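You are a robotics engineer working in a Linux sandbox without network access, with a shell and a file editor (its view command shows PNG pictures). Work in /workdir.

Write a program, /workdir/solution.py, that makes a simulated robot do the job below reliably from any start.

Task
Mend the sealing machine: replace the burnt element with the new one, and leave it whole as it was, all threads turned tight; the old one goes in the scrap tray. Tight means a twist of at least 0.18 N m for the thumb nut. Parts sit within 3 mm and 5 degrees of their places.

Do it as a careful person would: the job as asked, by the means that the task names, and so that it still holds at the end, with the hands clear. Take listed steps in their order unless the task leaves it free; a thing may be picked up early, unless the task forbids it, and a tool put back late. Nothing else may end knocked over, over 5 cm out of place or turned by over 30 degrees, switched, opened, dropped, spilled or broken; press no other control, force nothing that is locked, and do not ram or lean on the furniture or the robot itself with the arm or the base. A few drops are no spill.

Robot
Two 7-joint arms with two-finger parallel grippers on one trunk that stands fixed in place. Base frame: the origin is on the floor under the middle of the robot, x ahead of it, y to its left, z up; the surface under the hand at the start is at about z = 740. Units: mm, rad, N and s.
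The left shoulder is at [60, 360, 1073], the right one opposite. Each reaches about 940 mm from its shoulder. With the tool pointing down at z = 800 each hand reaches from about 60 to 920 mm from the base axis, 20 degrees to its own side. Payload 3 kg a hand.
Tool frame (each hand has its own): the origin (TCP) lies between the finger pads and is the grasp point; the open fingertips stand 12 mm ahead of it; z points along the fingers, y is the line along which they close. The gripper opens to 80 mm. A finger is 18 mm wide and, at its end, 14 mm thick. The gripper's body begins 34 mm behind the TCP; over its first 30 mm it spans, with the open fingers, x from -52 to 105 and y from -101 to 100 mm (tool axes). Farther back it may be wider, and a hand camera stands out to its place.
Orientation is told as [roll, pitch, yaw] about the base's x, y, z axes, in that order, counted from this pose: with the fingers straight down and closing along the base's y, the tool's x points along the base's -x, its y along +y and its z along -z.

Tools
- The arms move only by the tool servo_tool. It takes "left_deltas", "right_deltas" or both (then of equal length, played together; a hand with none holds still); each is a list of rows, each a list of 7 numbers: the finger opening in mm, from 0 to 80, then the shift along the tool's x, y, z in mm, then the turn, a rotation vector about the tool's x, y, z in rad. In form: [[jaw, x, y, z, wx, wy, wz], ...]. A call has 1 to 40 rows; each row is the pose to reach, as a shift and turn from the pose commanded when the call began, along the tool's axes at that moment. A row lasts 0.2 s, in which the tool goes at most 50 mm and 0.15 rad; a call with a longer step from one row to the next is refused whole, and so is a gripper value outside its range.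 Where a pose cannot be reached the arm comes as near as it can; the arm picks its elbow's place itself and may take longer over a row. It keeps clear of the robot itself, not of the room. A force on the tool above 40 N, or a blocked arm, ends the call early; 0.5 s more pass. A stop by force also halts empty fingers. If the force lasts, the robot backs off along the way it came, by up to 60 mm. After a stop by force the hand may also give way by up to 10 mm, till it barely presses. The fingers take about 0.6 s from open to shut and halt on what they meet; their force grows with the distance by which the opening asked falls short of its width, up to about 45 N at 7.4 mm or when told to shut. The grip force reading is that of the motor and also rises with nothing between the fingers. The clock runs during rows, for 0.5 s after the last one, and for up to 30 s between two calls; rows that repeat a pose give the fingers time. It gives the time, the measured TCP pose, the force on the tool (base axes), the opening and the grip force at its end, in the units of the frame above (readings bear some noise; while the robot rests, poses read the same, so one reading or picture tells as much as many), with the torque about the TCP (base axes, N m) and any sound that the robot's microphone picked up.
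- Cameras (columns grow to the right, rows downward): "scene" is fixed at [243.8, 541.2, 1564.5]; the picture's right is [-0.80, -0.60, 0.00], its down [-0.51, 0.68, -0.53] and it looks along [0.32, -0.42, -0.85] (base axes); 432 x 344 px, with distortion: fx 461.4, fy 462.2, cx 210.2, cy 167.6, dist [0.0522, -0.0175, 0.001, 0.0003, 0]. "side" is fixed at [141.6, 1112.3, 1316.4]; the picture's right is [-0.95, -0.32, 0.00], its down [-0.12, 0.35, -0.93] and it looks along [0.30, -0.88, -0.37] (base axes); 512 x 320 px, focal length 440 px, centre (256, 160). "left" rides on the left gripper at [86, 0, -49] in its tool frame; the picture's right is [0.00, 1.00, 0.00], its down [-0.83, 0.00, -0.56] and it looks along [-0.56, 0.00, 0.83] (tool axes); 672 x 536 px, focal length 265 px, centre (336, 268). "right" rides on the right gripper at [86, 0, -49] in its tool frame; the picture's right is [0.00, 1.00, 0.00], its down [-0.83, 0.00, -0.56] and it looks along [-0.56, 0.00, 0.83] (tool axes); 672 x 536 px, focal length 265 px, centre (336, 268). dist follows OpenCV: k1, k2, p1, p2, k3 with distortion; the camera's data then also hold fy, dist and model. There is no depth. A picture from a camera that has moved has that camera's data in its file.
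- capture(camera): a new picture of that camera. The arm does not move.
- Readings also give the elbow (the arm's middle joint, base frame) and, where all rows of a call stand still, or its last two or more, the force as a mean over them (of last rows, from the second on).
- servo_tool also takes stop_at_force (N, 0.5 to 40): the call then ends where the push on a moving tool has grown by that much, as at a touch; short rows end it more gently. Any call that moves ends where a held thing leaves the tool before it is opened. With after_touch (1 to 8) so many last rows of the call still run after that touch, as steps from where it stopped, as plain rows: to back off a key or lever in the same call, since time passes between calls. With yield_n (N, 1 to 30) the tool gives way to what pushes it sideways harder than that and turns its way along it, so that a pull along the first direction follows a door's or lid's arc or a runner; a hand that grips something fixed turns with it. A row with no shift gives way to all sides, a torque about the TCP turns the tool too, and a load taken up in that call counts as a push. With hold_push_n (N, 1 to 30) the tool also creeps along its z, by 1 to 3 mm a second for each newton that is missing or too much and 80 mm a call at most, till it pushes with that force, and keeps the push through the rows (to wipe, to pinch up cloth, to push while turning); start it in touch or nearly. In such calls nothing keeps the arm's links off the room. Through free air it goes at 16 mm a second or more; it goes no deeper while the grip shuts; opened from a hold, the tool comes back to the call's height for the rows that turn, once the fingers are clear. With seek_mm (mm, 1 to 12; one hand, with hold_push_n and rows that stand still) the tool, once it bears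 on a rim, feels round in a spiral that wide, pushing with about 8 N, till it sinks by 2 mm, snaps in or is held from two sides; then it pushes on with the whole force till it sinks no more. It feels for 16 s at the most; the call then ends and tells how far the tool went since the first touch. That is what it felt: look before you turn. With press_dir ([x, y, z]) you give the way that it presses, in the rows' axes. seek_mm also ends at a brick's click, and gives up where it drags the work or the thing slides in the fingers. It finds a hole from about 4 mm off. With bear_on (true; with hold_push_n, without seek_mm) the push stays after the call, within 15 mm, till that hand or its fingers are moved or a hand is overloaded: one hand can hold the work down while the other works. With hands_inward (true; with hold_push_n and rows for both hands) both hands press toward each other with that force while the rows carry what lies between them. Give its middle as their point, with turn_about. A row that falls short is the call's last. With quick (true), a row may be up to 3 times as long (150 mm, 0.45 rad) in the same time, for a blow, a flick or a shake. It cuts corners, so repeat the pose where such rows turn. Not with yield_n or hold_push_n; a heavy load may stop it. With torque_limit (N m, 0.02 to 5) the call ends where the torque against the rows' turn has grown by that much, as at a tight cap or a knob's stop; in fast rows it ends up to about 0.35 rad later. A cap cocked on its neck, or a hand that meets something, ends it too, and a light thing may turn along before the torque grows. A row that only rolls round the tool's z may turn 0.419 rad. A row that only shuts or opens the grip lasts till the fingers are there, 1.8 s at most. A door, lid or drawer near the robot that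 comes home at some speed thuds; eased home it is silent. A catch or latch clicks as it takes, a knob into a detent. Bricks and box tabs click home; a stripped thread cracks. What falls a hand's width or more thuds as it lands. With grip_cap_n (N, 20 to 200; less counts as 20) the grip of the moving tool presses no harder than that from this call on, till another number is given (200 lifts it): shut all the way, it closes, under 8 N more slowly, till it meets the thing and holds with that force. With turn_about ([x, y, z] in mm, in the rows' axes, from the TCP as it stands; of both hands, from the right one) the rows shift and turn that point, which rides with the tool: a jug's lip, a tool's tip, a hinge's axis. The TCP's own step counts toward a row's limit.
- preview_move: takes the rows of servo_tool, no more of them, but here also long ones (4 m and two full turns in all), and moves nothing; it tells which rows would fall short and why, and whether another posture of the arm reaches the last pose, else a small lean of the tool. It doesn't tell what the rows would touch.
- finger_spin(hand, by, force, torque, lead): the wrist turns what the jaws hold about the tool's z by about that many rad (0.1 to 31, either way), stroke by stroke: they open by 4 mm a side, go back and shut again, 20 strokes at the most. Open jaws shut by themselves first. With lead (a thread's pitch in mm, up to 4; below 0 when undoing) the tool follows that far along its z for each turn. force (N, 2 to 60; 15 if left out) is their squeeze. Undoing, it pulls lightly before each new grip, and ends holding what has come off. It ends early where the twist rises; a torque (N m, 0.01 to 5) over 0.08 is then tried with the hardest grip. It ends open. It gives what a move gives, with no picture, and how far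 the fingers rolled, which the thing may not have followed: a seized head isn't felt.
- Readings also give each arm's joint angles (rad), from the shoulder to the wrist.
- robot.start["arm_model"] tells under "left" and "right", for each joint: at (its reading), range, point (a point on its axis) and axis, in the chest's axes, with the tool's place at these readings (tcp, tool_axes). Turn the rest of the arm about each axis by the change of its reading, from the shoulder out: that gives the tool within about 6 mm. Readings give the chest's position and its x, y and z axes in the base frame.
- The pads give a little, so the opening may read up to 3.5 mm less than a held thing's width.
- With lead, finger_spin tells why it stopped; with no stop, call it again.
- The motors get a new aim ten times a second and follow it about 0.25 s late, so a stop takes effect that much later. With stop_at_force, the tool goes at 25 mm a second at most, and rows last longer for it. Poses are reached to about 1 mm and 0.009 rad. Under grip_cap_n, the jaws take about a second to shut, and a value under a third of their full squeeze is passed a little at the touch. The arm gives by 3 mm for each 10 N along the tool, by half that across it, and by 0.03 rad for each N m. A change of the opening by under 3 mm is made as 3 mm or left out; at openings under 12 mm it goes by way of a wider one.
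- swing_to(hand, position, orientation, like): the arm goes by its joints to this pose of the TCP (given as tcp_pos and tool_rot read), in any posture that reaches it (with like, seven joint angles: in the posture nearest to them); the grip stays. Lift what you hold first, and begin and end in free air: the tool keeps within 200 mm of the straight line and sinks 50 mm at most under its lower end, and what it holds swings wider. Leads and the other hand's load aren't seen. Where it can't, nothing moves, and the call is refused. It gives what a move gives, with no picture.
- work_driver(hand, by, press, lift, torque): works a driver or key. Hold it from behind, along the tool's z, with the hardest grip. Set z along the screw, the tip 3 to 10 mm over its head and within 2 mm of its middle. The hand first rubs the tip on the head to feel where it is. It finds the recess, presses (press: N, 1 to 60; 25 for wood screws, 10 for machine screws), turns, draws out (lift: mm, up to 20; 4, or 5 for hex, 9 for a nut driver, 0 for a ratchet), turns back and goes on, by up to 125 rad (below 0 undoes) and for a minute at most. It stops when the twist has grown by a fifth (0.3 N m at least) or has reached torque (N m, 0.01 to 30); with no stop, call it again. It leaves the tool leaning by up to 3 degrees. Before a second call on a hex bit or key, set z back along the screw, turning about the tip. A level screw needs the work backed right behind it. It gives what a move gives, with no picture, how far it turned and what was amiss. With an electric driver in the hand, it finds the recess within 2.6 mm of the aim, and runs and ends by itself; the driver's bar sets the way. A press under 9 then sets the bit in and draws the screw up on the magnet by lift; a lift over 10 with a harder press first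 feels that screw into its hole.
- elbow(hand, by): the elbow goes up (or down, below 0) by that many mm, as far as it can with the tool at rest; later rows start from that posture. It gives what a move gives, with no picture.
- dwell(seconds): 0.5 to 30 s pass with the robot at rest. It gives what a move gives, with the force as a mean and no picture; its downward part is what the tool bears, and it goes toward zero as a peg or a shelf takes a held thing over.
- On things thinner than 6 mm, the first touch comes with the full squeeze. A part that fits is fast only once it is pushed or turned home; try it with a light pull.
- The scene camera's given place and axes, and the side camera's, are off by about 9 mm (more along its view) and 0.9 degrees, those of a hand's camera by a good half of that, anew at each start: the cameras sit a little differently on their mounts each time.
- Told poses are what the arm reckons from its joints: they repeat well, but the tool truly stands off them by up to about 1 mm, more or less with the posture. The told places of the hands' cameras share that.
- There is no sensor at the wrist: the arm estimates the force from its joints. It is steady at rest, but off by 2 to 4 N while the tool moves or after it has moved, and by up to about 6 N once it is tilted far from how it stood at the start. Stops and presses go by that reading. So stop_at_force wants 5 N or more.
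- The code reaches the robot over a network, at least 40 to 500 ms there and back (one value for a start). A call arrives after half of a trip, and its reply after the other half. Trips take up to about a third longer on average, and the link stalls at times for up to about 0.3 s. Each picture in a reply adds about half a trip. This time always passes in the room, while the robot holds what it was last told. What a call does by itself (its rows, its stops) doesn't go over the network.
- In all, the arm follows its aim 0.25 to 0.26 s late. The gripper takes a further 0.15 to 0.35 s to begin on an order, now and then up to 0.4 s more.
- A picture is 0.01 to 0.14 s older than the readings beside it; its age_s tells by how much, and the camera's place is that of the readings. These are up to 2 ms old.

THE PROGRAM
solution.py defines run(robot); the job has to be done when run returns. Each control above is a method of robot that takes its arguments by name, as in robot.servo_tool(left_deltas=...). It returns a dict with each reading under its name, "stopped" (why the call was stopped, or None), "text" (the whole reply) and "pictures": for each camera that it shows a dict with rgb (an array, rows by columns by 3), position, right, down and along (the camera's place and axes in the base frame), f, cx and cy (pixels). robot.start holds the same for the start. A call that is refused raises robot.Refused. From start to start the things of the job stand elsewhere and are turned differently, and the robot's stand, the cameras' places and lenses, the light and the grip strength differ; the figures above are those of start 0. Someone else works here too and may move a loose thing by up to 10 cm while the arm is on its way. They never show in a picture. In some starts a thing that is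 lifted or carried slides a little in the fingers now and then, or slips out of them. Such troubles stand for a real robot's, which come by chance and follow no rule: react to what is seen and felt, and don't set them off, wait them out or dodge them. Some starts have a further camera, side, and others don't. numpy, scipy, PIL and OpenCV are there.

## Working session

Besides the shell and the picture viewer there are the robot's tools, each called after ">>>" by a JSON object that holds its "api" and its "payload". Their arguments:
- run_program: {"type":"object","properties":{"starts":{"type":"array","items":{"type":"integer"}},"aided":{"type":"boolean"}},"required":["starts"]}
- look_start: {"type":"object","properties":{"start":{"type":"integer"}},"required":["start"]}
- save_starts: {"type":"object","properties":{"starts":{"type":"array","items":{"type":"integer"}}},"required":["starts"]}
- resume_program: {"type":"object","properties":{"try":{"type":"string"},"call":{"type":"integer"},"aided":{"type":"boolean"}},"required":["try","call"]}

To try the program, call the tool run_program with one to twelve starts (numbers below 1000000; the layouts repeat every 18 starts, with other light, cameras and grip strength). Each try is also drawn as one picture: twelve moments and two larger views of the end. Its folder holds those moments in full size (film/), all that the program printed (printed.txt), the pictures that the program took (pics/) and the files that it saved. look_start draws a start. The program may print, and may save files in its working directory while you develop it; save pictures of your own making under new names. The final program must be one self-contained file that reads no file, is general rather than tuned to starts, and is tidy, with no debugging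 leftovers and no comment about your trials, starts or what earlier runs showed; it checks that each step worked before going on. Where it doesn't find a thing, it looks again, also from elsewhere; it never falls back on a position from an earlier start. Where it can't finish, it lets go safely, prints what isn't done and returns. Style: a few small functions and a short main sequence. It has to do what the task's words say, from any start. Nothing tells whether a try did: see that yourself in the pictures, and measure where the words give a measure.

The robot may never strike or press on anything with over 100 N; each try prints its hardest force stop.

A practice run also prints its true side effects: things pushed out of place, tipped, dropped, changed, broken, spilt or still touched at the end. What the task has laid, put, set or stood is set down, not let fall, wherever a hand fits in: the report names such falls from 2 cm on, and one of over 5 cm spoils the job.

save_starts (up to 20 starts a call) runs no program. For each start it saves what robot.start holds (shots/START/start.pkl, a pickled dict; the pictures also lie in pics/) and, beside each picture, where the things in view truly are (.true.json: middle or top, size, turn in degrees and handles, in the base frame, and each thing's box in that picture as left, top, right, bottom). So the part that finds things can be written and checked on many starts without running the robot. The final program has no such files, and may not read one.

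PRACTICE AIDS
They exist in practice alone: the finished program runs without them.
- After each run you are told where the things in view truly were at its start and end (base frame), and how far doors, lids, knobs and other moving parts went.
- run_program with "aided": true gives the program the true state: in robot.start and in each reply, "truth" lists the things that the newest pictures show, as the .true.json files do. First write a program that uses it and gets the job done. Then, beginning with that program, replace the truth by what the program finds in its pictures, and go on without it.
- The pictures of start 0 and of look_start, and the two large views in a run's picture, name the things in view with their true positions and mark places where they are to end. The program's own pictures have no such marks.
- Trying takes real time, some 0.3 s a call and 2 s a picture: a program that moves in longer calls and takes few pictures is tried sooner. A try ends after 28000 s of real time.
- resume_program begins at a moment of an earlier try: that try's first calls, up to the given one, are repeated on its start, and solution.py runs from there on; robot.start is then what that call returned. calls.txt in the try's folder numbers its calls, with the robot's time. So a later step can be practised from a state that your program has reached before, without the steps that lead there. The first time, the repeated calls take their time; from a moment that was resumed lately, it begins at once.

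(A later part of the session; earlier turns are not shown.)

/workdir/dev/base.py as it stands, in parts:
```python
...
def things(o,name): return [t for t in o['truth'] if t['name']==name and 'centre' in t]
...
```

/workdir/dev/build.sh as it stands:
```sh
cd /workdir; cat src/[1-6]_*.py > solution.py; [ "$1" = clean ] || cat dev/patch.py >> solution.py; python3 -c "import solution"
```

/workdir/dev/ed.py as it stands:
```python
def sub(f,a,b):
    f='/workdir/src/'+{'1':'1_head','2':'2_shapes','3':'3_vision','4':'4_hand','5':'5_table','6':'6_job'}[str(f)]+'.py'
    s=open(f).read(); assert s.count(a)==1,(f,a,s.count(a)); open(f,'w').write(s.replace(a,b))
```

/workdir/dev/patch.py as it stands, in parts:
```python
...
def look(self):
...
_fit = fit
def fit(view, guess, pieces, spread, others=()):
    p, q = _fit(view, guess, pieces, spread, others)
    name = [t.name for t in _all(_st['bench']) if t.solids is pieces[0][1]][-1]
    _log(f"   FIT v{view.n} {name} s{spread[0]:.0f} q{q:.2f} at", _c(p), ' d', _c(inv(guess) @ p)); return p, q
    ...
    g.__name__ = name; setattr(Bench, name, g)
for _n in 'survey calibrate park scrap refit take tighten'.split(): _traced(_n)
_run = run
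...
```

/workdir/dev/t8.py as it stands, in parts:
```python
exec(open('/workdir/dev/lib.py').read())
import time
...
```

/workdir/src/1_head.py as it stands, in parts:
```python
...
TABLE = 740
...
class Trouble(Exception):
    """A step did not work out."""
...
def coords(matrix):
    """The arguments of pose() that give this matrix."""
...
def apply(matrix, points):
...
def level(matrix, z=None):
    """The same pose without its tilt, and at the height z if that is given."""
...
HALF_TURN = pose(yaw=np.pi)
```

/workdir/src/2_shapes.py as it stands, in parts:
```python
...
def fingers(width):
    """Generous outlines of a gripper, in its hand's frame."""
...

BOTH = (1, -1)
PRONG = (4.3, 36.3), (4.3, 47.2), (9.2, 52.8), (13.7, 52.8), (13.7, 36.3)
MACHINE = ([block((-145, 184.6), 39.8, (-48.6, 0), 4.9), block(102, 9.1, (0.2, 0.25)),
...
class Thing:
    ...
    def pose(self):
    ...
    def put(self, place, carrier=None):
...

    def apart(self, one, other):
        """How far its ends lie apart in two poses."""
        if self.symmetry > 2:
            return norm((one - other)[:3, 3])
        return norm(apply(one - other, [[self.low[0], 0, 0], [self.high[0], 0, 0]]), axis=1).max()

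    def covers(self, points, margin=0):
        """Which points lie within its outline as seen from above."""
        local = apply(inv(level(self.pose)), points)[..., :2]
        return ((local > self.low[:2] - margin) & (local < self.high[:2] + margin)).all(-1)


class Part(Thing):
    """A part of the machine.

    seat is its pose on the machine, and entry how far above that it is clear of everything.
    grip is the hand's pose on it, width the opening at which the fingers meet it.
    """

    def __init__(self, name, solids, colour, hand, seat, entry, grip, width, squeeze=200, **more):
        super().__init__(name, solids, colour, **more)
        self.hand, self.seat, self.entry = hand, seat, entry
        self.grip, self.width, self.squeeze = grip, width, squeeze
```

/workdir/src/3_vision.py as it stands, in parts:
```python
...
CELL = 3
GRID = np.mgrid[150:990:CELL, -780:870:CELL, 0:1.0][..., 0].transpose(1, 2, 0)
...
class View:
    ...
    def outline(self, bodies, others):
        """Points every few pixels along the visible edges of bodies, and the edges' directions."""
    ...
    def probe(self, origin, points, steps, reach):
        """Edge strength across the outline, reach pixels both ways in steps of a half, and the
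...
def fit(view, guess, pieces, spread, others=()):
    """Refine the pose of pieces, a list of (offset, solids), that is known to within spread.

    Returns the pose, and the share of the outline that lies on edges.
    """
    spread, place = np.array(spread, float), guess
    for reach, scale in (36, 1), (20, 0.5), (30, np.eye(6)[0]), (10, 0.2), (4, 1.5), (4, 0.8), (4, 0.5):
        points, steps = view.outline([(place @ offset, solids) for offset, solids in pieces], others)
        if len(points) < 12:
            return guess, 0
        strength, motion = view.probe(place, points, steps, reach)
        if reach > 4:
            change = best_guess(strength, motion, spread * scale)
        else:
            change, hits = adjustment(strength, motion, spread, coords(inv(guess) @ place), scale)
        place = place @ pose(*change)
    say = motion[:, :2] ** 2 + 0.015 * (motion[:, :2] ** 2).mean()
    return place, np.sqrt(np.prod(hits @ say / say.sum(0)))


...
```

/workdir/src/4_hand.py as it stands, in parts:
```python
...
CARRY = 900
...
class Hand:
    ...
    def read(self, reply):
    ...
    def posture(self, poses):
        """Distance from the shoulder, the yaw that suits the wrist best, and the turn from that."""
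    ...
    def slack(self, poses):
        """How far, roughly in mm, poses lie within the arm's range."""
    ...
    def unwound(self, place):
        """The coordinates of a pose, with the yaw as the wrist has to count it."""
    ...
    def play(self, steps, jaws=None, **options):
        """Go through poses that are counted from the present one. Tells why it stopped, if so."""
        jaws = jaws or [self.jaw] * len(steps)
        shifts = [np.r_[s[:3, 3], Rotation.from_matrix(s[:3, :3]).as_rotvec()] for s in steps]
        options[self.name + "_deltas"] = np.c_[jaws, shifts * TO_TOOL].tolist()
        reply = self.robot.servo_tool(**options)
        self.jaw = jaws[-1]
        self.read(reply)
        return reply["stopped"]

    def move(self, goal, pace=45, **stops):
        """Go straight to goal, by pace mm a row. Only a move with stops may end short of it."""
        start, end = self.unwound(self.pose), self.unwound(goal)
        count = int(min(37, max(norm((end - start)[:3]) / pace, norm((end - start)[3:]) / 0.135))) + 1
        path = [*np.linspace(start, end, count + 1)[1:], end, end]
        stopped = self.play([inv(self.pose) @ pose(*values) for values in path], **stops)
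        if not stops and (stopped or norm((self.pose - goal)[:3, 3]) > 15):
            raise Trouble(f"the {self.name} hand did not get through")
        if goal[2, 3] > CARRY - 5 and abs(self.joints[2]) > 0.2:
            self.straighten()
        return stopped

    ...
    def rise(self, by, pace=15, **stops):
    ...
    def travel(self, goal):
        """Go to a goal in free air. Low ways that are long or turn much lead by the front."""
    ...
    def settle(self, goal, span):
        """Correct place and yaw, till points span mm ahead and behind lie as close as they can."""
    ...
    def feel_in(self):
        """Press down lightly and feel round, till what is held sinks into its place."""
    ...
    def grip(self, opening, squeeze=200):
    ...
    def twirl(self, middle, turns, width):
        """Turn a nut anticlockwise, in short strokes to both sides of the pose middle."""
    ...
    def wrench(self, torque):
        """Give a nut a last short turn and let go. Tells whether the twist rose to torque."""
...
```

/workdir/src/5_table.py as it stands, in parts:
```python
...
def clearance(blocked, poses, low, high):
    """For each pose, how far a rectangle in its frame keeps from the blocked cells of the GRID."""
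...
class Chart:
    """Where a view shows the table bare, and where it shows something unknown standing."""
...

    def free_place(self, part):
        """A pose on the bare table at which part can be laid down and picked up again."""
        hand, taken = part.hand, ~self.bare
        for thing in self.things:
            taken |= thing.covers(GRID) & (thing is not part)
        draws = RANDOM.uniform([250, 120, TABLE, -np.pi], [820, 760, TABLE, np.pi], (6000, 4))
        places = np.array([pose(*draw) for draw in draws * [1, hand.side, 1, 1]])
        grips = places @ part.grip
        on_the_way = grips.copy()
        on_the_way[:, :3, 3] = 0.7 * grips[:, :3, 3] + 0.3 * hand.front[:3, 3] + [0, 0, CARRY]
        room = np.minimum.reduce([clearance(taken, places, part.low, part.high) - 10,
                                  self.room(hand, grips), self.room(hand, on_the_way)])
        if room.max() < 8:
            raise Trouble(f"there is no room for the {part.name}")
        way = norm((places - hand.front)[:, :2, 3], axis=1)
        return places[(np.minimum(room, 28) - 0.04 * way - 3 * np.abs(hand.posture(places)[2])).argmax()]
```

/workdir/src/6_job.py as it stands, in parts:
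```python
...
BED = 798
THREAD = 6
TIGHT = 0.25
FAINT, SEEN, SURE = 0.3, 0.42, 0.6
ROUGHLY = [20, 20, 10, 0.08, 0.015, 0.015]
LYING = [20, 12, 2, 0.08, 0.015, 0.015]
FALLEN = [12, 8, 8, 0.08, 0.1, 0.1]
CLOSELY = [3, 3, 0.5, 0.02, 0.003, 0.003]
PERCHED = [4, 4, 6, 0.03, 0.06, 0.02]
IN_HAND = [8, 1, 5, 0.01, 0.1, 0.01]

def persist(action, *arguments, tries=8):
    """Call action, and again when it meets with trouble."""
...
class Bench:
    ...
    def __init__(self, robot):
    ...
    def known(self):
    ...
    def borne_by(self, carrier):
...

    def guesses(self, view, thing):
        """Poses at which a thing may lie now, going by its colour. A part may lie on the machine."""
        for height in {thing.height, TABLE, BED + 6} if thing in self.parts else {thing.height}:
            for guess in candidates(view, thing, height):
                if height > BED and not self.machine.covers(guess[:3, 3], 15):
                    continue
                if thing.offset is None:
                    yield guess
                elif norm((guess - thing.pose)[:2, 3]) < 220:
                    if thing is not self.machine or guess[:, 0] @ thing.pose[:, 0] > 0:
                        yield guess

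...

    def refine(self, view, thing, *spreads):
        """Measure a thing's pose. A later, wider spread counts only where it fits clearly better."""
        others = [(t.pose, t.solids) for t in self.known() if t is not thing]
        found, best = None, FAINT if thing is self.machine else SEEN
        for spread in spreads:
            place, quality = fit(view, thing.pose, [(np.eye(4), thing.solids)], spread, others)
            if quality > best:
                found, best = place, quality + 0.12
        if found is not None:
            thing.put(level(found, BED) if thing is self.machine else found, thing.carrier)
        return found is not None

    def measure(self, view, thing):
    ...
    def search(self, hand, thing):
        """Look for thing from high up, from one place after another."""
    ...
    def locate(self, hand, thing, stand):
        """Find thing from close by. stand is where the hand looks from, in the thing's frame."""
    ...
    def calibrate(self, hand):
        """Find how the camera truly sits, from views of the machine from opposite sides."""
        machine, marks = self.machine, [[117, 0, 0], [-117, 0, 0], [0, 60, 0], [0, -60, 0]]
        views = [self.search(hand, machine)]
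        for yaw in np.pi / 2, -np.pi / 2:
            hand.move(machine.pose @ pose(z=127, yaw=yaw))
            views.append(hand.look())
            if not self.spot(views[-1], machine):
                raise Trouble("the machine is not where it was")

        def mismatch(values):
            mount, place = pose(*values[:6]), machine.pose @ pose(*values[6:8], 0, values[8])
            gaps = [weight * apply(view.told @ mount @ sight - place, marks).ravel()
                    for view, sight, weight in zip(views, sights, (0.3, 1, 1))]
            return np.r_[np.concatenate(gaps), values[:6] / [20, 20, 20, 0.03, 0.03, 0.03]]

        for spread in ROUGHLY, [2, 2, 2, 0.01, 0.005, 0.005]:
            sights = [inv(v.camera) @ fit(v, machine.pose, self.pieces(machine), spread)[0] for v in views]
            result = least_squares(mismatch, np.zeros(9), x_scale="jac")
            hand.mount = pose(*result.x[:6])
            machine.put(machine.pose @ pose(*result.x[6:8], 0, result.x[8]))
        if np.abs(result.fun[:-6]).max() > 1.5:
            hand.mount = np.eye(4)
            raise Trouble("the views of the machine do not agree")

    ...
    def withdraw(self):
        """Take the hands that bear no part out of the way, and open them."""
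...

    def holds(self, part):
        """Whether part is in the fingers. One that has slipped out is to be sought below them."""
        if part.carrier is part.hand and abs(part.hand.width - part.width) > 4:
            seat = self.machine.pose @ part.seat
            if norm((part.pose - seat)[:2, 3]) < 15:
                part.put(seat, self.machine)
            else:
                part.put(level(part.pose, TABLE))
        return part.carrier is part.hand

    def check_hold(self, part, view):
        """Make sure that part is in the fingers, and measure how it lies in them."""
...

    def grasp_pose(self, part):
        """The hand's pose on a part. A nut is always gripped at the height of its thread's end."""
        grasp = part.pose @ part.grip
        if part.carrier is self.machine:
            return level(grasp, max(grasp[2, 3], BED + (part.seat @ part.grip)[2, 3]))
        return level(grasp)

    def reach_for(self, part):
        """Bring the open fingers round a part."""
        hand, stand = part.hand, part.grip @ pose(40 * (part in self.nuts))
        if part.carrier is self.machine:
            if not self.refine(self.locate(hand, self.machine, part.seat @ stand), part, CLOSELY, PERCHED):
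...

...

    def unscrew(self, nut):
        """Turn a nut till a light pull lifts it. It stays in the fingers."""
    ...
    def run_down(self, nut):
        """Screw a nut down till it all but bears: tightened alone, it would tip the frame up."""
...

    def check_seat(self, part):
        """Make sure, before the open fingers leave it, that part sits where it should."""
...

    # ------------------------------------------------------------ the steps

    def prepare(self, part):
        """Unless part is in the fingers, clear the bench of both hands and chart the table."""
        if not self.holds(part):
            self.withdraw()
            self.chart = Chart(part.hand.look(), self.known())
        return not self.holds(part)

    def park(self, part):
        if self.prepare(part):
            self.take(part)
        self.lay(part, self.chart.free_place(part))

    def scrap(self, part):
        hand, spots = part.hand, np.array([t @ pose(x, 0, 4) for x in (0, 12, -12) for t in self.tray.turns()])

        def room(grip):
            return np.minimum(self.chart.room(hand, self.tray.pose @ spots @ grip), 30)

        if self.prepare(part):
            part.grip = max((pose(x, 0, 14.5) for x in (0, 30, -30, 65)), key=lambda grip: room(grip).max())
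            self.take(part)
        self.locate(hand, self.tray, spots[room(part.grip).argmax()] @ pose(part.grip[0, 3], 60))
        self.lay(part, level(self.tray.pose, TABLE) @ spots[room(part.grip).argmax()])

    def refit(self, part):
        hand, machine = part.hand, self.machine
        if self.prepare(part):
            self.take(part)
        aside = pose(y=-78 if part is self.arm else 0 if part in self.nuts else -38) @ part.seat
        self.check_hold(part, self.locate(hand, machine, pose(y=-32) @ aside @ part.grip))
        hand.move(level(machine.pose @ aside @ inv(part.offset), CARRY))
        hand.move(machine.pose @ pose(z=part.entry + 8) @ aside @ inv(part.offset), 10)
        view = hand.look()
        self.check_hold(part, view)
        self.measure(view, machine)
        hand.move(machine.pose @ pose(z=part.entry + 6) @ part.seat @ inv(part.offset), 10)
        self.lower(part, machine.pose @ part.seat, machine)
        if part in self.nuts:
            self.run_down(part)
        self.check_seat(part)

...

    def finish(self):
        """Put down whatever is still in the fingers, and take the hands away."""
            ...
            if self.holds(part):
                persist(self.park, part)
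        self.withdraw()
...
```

```bash
cd /workdir && cp -r src dev/src_022 && python3 - <<'E'
import sys; sys.path.insert(0,'/workdir/dev')
from ed import sub
# ---- vision: several views
sub(3,'''def fit(view, guess, pieces, spread, others=()):
    """Refine the pose of pieces, a list of (offset, solids), that is known to within spread.
''','''def fit(views, guess, pieces, spread, others=()):
    """Refine the pose of pieces, a list of (offset, solids), that is known to within spread.
''')
sub(3,'''        points, steps = view.outline([(place @ offset, solids) for offset, solids in pieces], others)
        if len(points) < 12:
            return guess, 0
        strength, motion = view.probe(place, points, steps, reach)
''','''        bodies = [(place @ offset, solids) for offset, solids in pieces]
        outlines = [(view, *view.outline(bodies, others)) for view in views]
        probes = [view.probe(place, points, steps, reach) for view, points, steps in outlines if len(points) > 11]
        if not probes:
            return guess, 0
        strength, motion = map(np.vstack, zip(*probes))
''')
# ---- shapes
sub(2,'''    def __init__(self, name, solids, colour, hand, seat, entry, grip, width, squeeze=200, **more):
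        super().__init__(name, solids, colour, **more)
        self.hand, self.seat, self.entry = hand, seat, entry
        self.grip, self.width, self.squeeze = grip, width, squeeze
''','''    def __init__(self, name, solids, colour, hand, seat, entry, grip, width, squeeze=200, **more):
        super().__init__(name, solids, colour, **more)
        self.hand, self.seat, self.entry = hand, seat, entry
        self.grip, self.width, self.squeeze = grip, width, squeeze
        self.astray = False
''')
sub(2,'''        local = apply(inv(level(self.pose)), points)[..., :2]
        return ((local > self.low[:2] - margin) & (local < self.high[:2] + margin)).all(-1)
''','''        local = apply(inv(level(self.pose)), points)[..., :2]
        return ((local > self.low[:2] - margin) & (local < self.high[:2] + margin)).all(-1)

    def relief(self, points):
        """The height of its top over points, or 0 where it does not cover them."""
        local, heights = apply(inv(level(self.pose)), points)[..., :2], np.zeros(points.shape[:-1])
        for solid in self.solids:
            low, high = np.percentile(solid.ends, [0, 100], axis=(0, 1))
            heights[((local > low[:2]) & (local < high[:2])).all(-1)] = self.pose[2, 3] + high[2]
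        return heights
''')
sub(2,'''BOTH = (1, -1)
''','''def underside(width):
    """Points all over the underside of a gripper and its camera, in its hand's frame."""
    patches = [((-34, 34), (-101, 101), 35), ((-105, -34), (-25, 25), 35)]
    for side, (*span, z) in product((1, -1), ((0, 14, -12), (14, 17, 2), (17, 28, 14))):
        patches.append(((-9, 9), side * (width / 2 + np.array(span)), z))
    return np.array([point for *spans, z in patches for point in
                     product(*[np.linspace(*span, int(np.ptp(span) / 7) + 2) for span in spans], [z])])


BOTH = (1, -1)
''')
# ---- hand
sub(4,'''        self.jaw = jaws[-1]
        self.read(reply)
        return reply["stopped"]
''','''        self.jaw = jaws[-1]
        self.read(reply)
        if "left the tool" in str(reply["stopped"]):
            raise Trouble(f"a part slipped out of the {self.name} hand")
        return reply["stopped"]

    def path(self, goal, pace):
        """Poses on the straight way to goal, pace mm apart."""
        start, end = self.unwound(self.pose), self.unwound(goal)
        count = int(min(37, max(norm((end - start)[:3]) / pace, norm((end - start)[3:]) / 0.135))) + 1
        return np.array([pose(*values) for values in np.linspace(start, end, count + 1)[1:]])
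''')
sub(4,'''        start, end = self.unwound(self.pose), self.unwound(goal)
        count = int(min(37, max(norm((end - start)[:3]) / pace, norm((end - start)[3:]) / 0.135))) + 1
        path = [*np.linspace(start, end, count + 1)[1:], end, end]
        stopped = self.play([inv(self.pose) @ pose(*values) for values in path], **stops)
''','''        path = inv(self.pose) @ self.path(goal, pace)
        stopped = self.play([*path, path[-1], path[-1]], **stops)
''')
sub(4,"        if goal[2, 3] > CARRY - 5 and abs(self.joints[2]) > 0.2:","        if goal[2, 3] > CARRY - 5 and abs(self.joints[2]) > 0.22:")
# ---- table
sub(5,'''    def free_place(self, part):''','''    def headroom(self, poses, opening):
        """How far the gripper stays above all else in each of these poses."""
        tops = [thing.relief(GRID) for thing in self.things if not getattr(thing, "astray", False)]
        relief = ndimage.grey_dilation(np.max([*tops, TABLE + 60 * self.unknown], 0), 2)
        points = poses[:, :3, :3] @ underside(opening).T + poses[:, :3, 3:]
        cells = (points[:, :2].transpose(1, 0, 2) - GRID[0, 0, :2, None, None]) / CELL
        return (points[:, 2] - ndimage.map_coordinates(relief, cells, order=0, cval=TABLE)).min(1)

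    def lets_through(self, part, poses):
        """Whether the hand can carry part through these poses, high above the known things."""
        return min(self.room(part.hand, poses).min(),
                   clearance(self.unknown, poses @ part.offset, part.low, part.high).min()) > 20

    def free_grip(self, part):
        """A pose and an opening with which the hand gets at part, however that lies."""
        middle, choices = pose(z=part.grip[2, 3]), []
        reach = {1: 15, 2: 0.7 * part.solids[0].ends[..., 0].max() if part.width < 40 else 60}.get(part.symmetry, 0)
        turns = part.turns() if part.symmetry > 1 else [np.eye(4), HALF_TURN]
        for turn, x in product(turns, np.unique(np.linspace(-reach, reach, 5))):
            spot = part.pose @ turn @ pose(x) @ middle
            *place, pitch, roll = coords(spot)
            for lean, share, lift in product((0, 0.3, -0.3, 0.55, -0.55), (1, 0.7, 0.4, 0), (0, 2, 4, 7)):
                cost = abs(x) / 20 + 8 * abs(lean) + 25 * abs(roll) * (1 - share) + lift
                if lift < part.high[2] - part.grip[2, 3] + 9:
                    choices.append((cost, pose(*place, pitch + lean, roll * share) @ pose(z=lift)))
        costs, poses = map(np.array, zip(*choices))
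        for opening in part.width + 20, part.width + 12, part.width + 6:
            free = (self.headroom(poses, opening) > 0.5) & (part.hand.slack(poses) > -40)
            if free.any():
                costs = costs + np.abs(part.hand.posture(poses)[2]) - self.headroom(poses, opening + 10).clip(-2, 0)
                return poses[free][costs[free].argmin()], opening
        raise Trouble(f"the fingers cannot get at the {part.name}")

    def free_place(self, part):''')
sub(5,'''        way = norm((places - hand.front)[:, :2, 3], axis=1)
        return places[(np.minimum(room, 28) - 0.04 * way - 3 * np.abs(hand.posture(places)[2])).argmax()]''',
'''        way = norm((places - hand.front)[:, :2, 3], axis=1)
        turn = np.abs(hand.posture(places)[2]) + norm((places - part.pose)[:, :2, 0], axis=1)
        return places[(np.minimum(room, 28) - 0.04 * way - 2 * turn).argmax()]''')

s=open('src/6_job.py').read()
def between(a,b,new):
    global s
    assert s.count(a)==1,(a,s.count(a)); i=s.index(a); j=s.index(b,i); s=s[:i]+new+s[j:]
def rep(a,b):
    global s
    assert s.count(a)==1,(a,s.count(a)); s=s.replace(a,b)
rep("FALLEN = [12, 8, 8, 0.08, 0.1, 0.1]","FALLEN = [12, 10, 10, 0.08, 0.13, 0.3]")
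rep("IN_HAND = [8, 1, 5, 0.01, 0.1, 0.01]","HELD = [1.5, 0.6, 1, 0.006, 0.012, 0.006]\nSLID = [8, 1, 5, 0.01, 0.1, 0.01]\nASKEW = [6, 3, 5, 0.02, 0.2, 0.3]")
between("    def guesses(","    def refine(",'''    def bodies(self, but):
        return [(thing.pose, thing.solids) for thing in self.known() if thing is not but]

    def spot(self, view, thing):
        """Look for a free-standing thing where it was, and then all over the picture."""
        held = [(part.pose, part.solids) for part in self.borne_by(view.hand)]
        spread, others = (ROUGHLY, held) if thing is self.machine else (LYING, self.bodies(but=thing))

        def match(guess):
            return fit([view], guess, self.pieces(thing), spread, others)

        def likely(guess):
            return thing.offset is None or (norm((guess - thing.pose)[:2, 3]) < 220 and (
                thing is not self.machine or guess[:, 0] @ thing.pose[:, 0] > 0))

        best = (None, 0) if thing.offset is None else match(thing.pose)
        if best[1] < SURE:
            heights = {thing.height, TABLE} if thing is self.new else {thing.height}
            guesses = [guess for height in heights for guess in candidates(view, thing, height)]
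            best = max([best, *map(match, filter(likely, guesses))], key=itemgetter(1))
        if best[1] > SEEN:
            thing.put(thing.nearest(level(best[0], BED) if thing is self.machine else best[0]))
        return best[1] > SEEN

    def spot_fallen(self, views, part):
        """Look for a part that may lie on other things, or lean on them, or have rolled over."""
        middle, pieces, others = pose(z=part.high[2] / 2), self.pieces(part), self.bodies(but=part)
        leans = [(0, 0), (0.22, 0), (-0.22, 0), (0, 0.8), (0, -0.8)]
        guesses = [guess @ middle @ pose(0, 0, 0, 0, *lean) @ inv(middle)
                   for view, height in product(views, (TABLE, TABLE + 22, TABLE + 44, BED + 9))
                   for guess in candidates(view, part, height, 2) for lean in leans
                   if norm((guess - part.pose)[:2, 3]) < 260]
        matches = [fit(views, guess, pieces, FALLEN, others) for guess in [part.pose, *guesses]]
        place, quality = max(matches, key=itemgetter(1))
        if quality > SEEN:
            part.put(part.nearest(fit(views, place, pieces, CLOSELY, others)[0]))
        return quality > SEEN

''')
rep('''        others = [(t.pose, t.solids) for t in self.known() if t is not thing]
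        found, best''','''        found, best''')
rep("fit(view, thing.pose, [(np.eye(4), thing.solids)], spread, others)","fit([view], thing.pose, self.pieces(thing)[:1], spread, self.bodies(but=thing))")
rep("fit(v, machine.pose,","fit([v], machine.pose,")
between("    def holds(","    def grasp_pose(",'''    def holds(self, part):
        """Whether part is in the fingers. One that has slipped out is to be sought below them."""
        if part.carrier is part.hand and part.hand.width < 5:
            self.lose(part)
        return part.carrier is part.hand

    def lose(self, part):
        part.put(level(part.pose, TABLE))
        part.astray = True

''')
between("    def reach_for(","    def unscrew(",'''    def descend(self, part, grasp, opening):
        """Bring the open fingers from above to grasp, feeling for anything in their way."""
        hand, above = part.hand, grasp @ pose(z=max(38, BED + 24 - grasp[2, 3]))
        hand.jaw = opening
        hand.move(level(above, max(above[2, 3], CARRY - 20)))
        hand.move(above, 20)
        hand.move(grasp, 5, stop_at_force=8)

    def reach_for(self, part):
        """Bring the open fingers round a part."""
        hand, stand = part.hand, part.grip @ pose(40 * (part in self.nuts))
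        if part.carrier is self.machine:
            if not self.refine(self.locate(hand, self.machine, part.seat @ stand), part, CLOSELY, PERCHED):
                self.lose(part)
                raise Trouble(f"the {part.name} is not in its place")
        else:
            places = part.pose @ part.turns()
            room = np.minimum(self.chart.room(hand, places @ part.grip), 20)
            part.put(places[(room + 15 * (np.arange(len(room)) == 0)).argmax()])
            part.astray = True
            self.locate(hand, part, stand)
            part.astray = False
        self.descend(part, self.grasp_pose(part), part.width + 20)
        self.measure(hand.look(), part)
        if norm((hand.pose - self.grasp_pose(part))[:3, 3]) > 4:
            part.astray = part.carrier is None
            raise Trouble(f"the fingers did not get round the {part.name}")
        hand.settle(self.grasp_pose(part), 40)

    def lift(self, part, offset):
        """Raise a part that has been gripped, and that lies at offset in the fingers."""
        hand = part.hand
        if not -5 < hand.width - part.width < 8 or hand.rise(3, 1, stop_at_force=18):
            hand.grip(hand.width + 12)
            raise Trouble(f"the {part.name} does not come up")
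        part.put(hand.pose @ offset, hand)
        hand.rise(part.entry, 3)
        hand.rise(CARRY - hand.pose[2, 3], 25)

    def take(self, part):
        self.reach_for(part)
        if part in self.nuts and part.carrier is self.machine:
            self.unscrew(part)
        else:
            part.hand.grip(0, part.squeeze)
        x, _, z = (inv(part.hand.pose) @ part.pose)[:3, 3]
        self.lift(part, inv(part.grip) if part in self.nuts else pose(x, 0, z))

    def retrieve(self, part):
        """Pick up a part that has gone astray, and lay it down where it is easy to get at."""
        hand, (x, y) = part.hand, part.pose[:2, 3]
        self.chart.unknown &= ~part.covers(GRID, 25)
        easy, views = hand.posture(part.pose)[1] + hand.side * np.pi / 4, []
        for yaw in easy - 1, easy, easy + 1:
            stands = np.array([pose(x, y, CARRY + 50, yaw) @ pose(-back) for back in (20, 60, 100)])
            hand.travel(stands[np.minimum(self.chart.room(hand, stands), 20).argmax()])
            views.append(hand.look())
        if not self.spot_fallen(views, part):
            self.search(hand, part)
            raise Trouble(f"the {part.name} was not near by")
        if part.apart(part.nearest(self.machine.pose @ part.seat), part.pose) < 7:
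            part.put(max(part.pose @ part.turns(), key=lambda p: p[:, 0] @ (self.machine.pose @ part.seat)[:, 0]), self.machine)
            part.astray = False
            return
        grasp, opening = self.chart.free_grip(part)
        hand.travel(level(grasp, CARRY))
        self.descend(part, grasp, opening)
        hand.grip(0, part.squeeze)
        self.lift(part, inv(grasp) @ part.pose)
        self.refine(hand.look(), part, HELD, ASKEW)
        part.astray = False
        self.set_down(part, self.chart.free_place(part))

    def set_down(self, part, place, carrier=None):
        """Carry part to place, lower it till it rests there, and let go."""
        hand = part.hand
        place = min(place @ part.turns(), key=lambda p: abs(hand.posture(p @ inv(part.offset))[2])) if part.offset[0, 0] < 0.5 else place
        above = level(place @ inv(part.offset), CARRY)
        (hand.move if self.chart.lets_through(part, hand.path(above, 30)) else hand.travel)(above)
        for height, spreads in (part.entry + 8, (HELD, SLID)), (part.entry + 2, ()):
            if hand.move(pose(z=height) @ place @ inv(part.offset), 5, stop_at_force=10):
                self.chart.bare &= ~part.covers(GRID, 20)
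                raise Trouble(f"something is in the way of the {part.name}")
            if spreads:
                self.refine(hand.look(), part, *spreads)
        hand.settle(place @ inv(part.offset), part.high[0])
        touched = hand.rise((place - part.pose)[2, 3] - 7, 1, stop_at_force=6)
        if carrier and (part.pose - place)[2, 3] > 2.5:
            hand.feel_in()
        if not self.holds(part) or not touched or (part.pose - place)[2, 3] > (2.5 if carrier else 6):
            hand.rise(part.entry, 4)
            raise Trouble(f"the {part.name} does not go down")
        hand.grip(hand.width + 10, part.squeeze)
        part.put(place, carrier)
        if part in self.nuts and carrier:
            self.run_down(part)
        hand.move(hand.pose @ pose(z=30), 10)

''')
between("    def check_seat(","    # ------------------------------------------------------------ the steps",'''    def check_seat(self, view, part):
        expected = part.offset
        self.measure(view, part)
        if part.apart(expected, part.offset) > 2.8:
            raise Trouble(f"the {part.name} does not sit right")

''')
between("    def prepare(","    def finish(",'''    def prepare(self, part):
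        """Get part to lie well, clear the bench of both hands and chart the table."""
        if self.holds(part):
            self.set_down(part, self.chart.free_place(part))
        if part.astray:
            part.hand.grip(80) if part.hand.pose[2, 3] > CARRY - 5 else self.withdraw()
            self.retrieve(part)
        self.withdraw()
        self.chart = Chart(part.hand.look(), self.known())

    def park(self, part):
        self.prepare(part)
        if part.carrier is self.machine:
            self.take(part)
            self.set_down(part, self.chart.free_place(part))
            part.hand.rise(CARRY - part.hand.pose[2, 3], 30)
            self.measure(part.hand.look(), part)

    def scrap(self, part):
        hand, spots = part.hand, np.array([t @ pose(x, 0, 4) for x in (0, 12, -12) for t in self.tray.turns()])

        def room(grip):
            return np.minimum(self.chart.room(hand, self.tray.pose @ spots @ grip), 30)

        self.prepare(part)
        part.grip = max((pose(x, 0, 14.5) for x in (0, 30, -30, 65)), key=lambda grip: room(grip).max())
        self.take(part)
        self.locate(hand, self.tray, spots[room(part.grip).argmax()] @ part.grip)
        self.set_down(part, level(self.tray.pose, TABLE) @ spots[room(part.grip).argmax()])
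        self.measure(self.locate(hand, self.tray, inv(self.tray.pose) @ hand.pose), part)
        if not self.tray.covers(apply(part.pose, [part.low, part.high])).all():
            raise Trouble(f"the {part.name} is not in the tray")

    def refit(self, part):
        hand, stand = part.hand, part.seat @ part.grip @ pose(40 * (part in self.nuts))
        self.prepare(part)
        self.locate(hand, self.machine, stand)
        self.take(part)
        self.set_down(part, self.machine.pose @ part.seat, self.machine)
        self.check_seat(self.locate(hand, self.machine, stand), part)

    def tighten(self, nut):
        if nut.carrier is not self.machine or (nut.seat - nut.offset)[2, 3] < THREAD - 2.8:
            self.refit(nut)
        self.withdraw()
        self.reach_for(nut)
        hand, middle = nut.hand, self.grasp_pose(nut)
        for _ in range(8):
            hand.twirl(middle, -0.5, nut.width)
            hand.grip(nut.width + 8)
            hand.move(middle @ pose(yaw=0.4))
            if hand.wrench(TIGHT):
                hand.move(middle)
                nut.offset = pose(z=(nut.seat - nut.offset)[2, 3] - THREAD) @ nut.offset
                return self.check_seat(hand.look(), nut)
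        raise Trouble("a thumb nut does not get tight")

''')
rep("persist(self.park, part)","persist(self.prepare, part)")
open('src/6_job.py','w').write(s)
sub(2,'''    def apart(self, one, other):''','''    def nearest(self, place):
        """Of the poses that look like place, the one that is turned most like its present one."""
        before = place if self.offset is None else self.pose
        return max(place @ self.turns(), key=lambda turned: turned[:, 0] @ before[:, 0])

    def apart(self, one, other):''')
p=open('dev/patch.py').read()
p=p.replace('''def fit(view, guess, pieces, spread, others=()):
    p, q = _fit(view, guess, pieces, spread, others)
''','''def fit(views, guess, pieces, spread, others=()):
    p, q = _fit(views, guess, pieces, spread, others); view = views[0]
    if spread is FALLEN: return p, q
''').replace("'survey calibrate park scrap refit take tighten'","'survey calibrate park scrap refit take tighten retrieve set_down'")
open('dev/patch.py','w').write(p)
E
sh dev/build.sh
```

```text
(no output)
```

```bash
cd /workdir && ls . src dev && wc -l src/*.py && cat dev/build.sh && cat src/1_*.py
```

```text
.:
dev
m_scene.png
pics
runs
shots
solution.py
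src
start0
v.png
v2.png

dev:
P1.pkl
P2.pkl
P3.pkl
base.py
build.sh
cal011.pkl
e1.py
e2.py
e3.py
e4.py
e5.py
e6.py
e7.py
e8.py
ed.py
exp.sh
fit1.py
fit2.py
fit3.py
fit4.py
g1.py
lg.py
lib.py
meas.py
mont.py
patch.py
src_022
t1.py
t2.py
t3.py
t4.py
t5.py
t6.py
t7.py
t8.py
tb.py
util.py
x1.py
x2.py

src:
1_head.py
2_shapes.py
3_vision.py
4_hand.py
5_table.py
6_job.py
   55 src/1_head.py
  157 src/2_shapes.py
  176 src/3_vision.py
  133 src/4_hand.py
   95 src/5_table.py
  415 src/6_job.py
 1031 total
cd /workdir; cat src/[1-6]_*.py > solution.py; [ "$1" = clean ] || cat dev/patch.py >> solution.py; python3 -c "import solution" 
"""Replace the burnt element of the sealing machine.

Lengths are in mm, angles in rad. A pose is a 4 x 4 matrix with z up. A hand's pose lies at its
TCP, with x pointing away from its camera. A thing's pose lies at the middle of its underside,
with x along its length; the machine's lies at the middle of its bed, with x toward the hinge.
"""
from itertools import product
from operator import itemgetter

import cv2
import numpy as np
from numpy.linalg import inv, norm
from scipy import ndimage
from scipy.optimize import least_squares
from scipy.spatial import ConvexHull
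from scipy.spatial.transform import Rotation

TABLE = 740
RANDOM = np.random.default_rng(0)


class Trouble(Exception):
    """A step did not work out."""


# ---------------------------------------------------------------- poses

def pose(x=0, y=0, z=0, yaw=0, pitch=0, roll=0):
    matrix = np.eye(4)
    matrix[:3, :3] = Rotation.from_euler("xyz", [roll, pitch, yaw]).as_matrix()
    matrix[:3, 3] = x, y, z
    return matrix


def coords(matrix):
    """The arguments of pose() that give this matrix."""
    return np.r_[matrix[:3, 3], Rotation.from_matrix(matrix[:3, :3]).as_euler("xyz")[::-1]]


def apply(matrix, points):
    return np.asarray(points, float) @ matrix[:3, :3].T + matrix[:3, 3]


def level(matrix, z=None):
    """The same pose without its tilt, and at the height z if that is given."""
    x, y, height, yaw = coords(matrix)[:4]
    return pose(x, y, height if z is None else z, yaw)


def wrap(angle):
    return (angle + np.pi) % (2 * np.pi) - np.pi


HALF_TURN = pose(yaw=np.pi)
```

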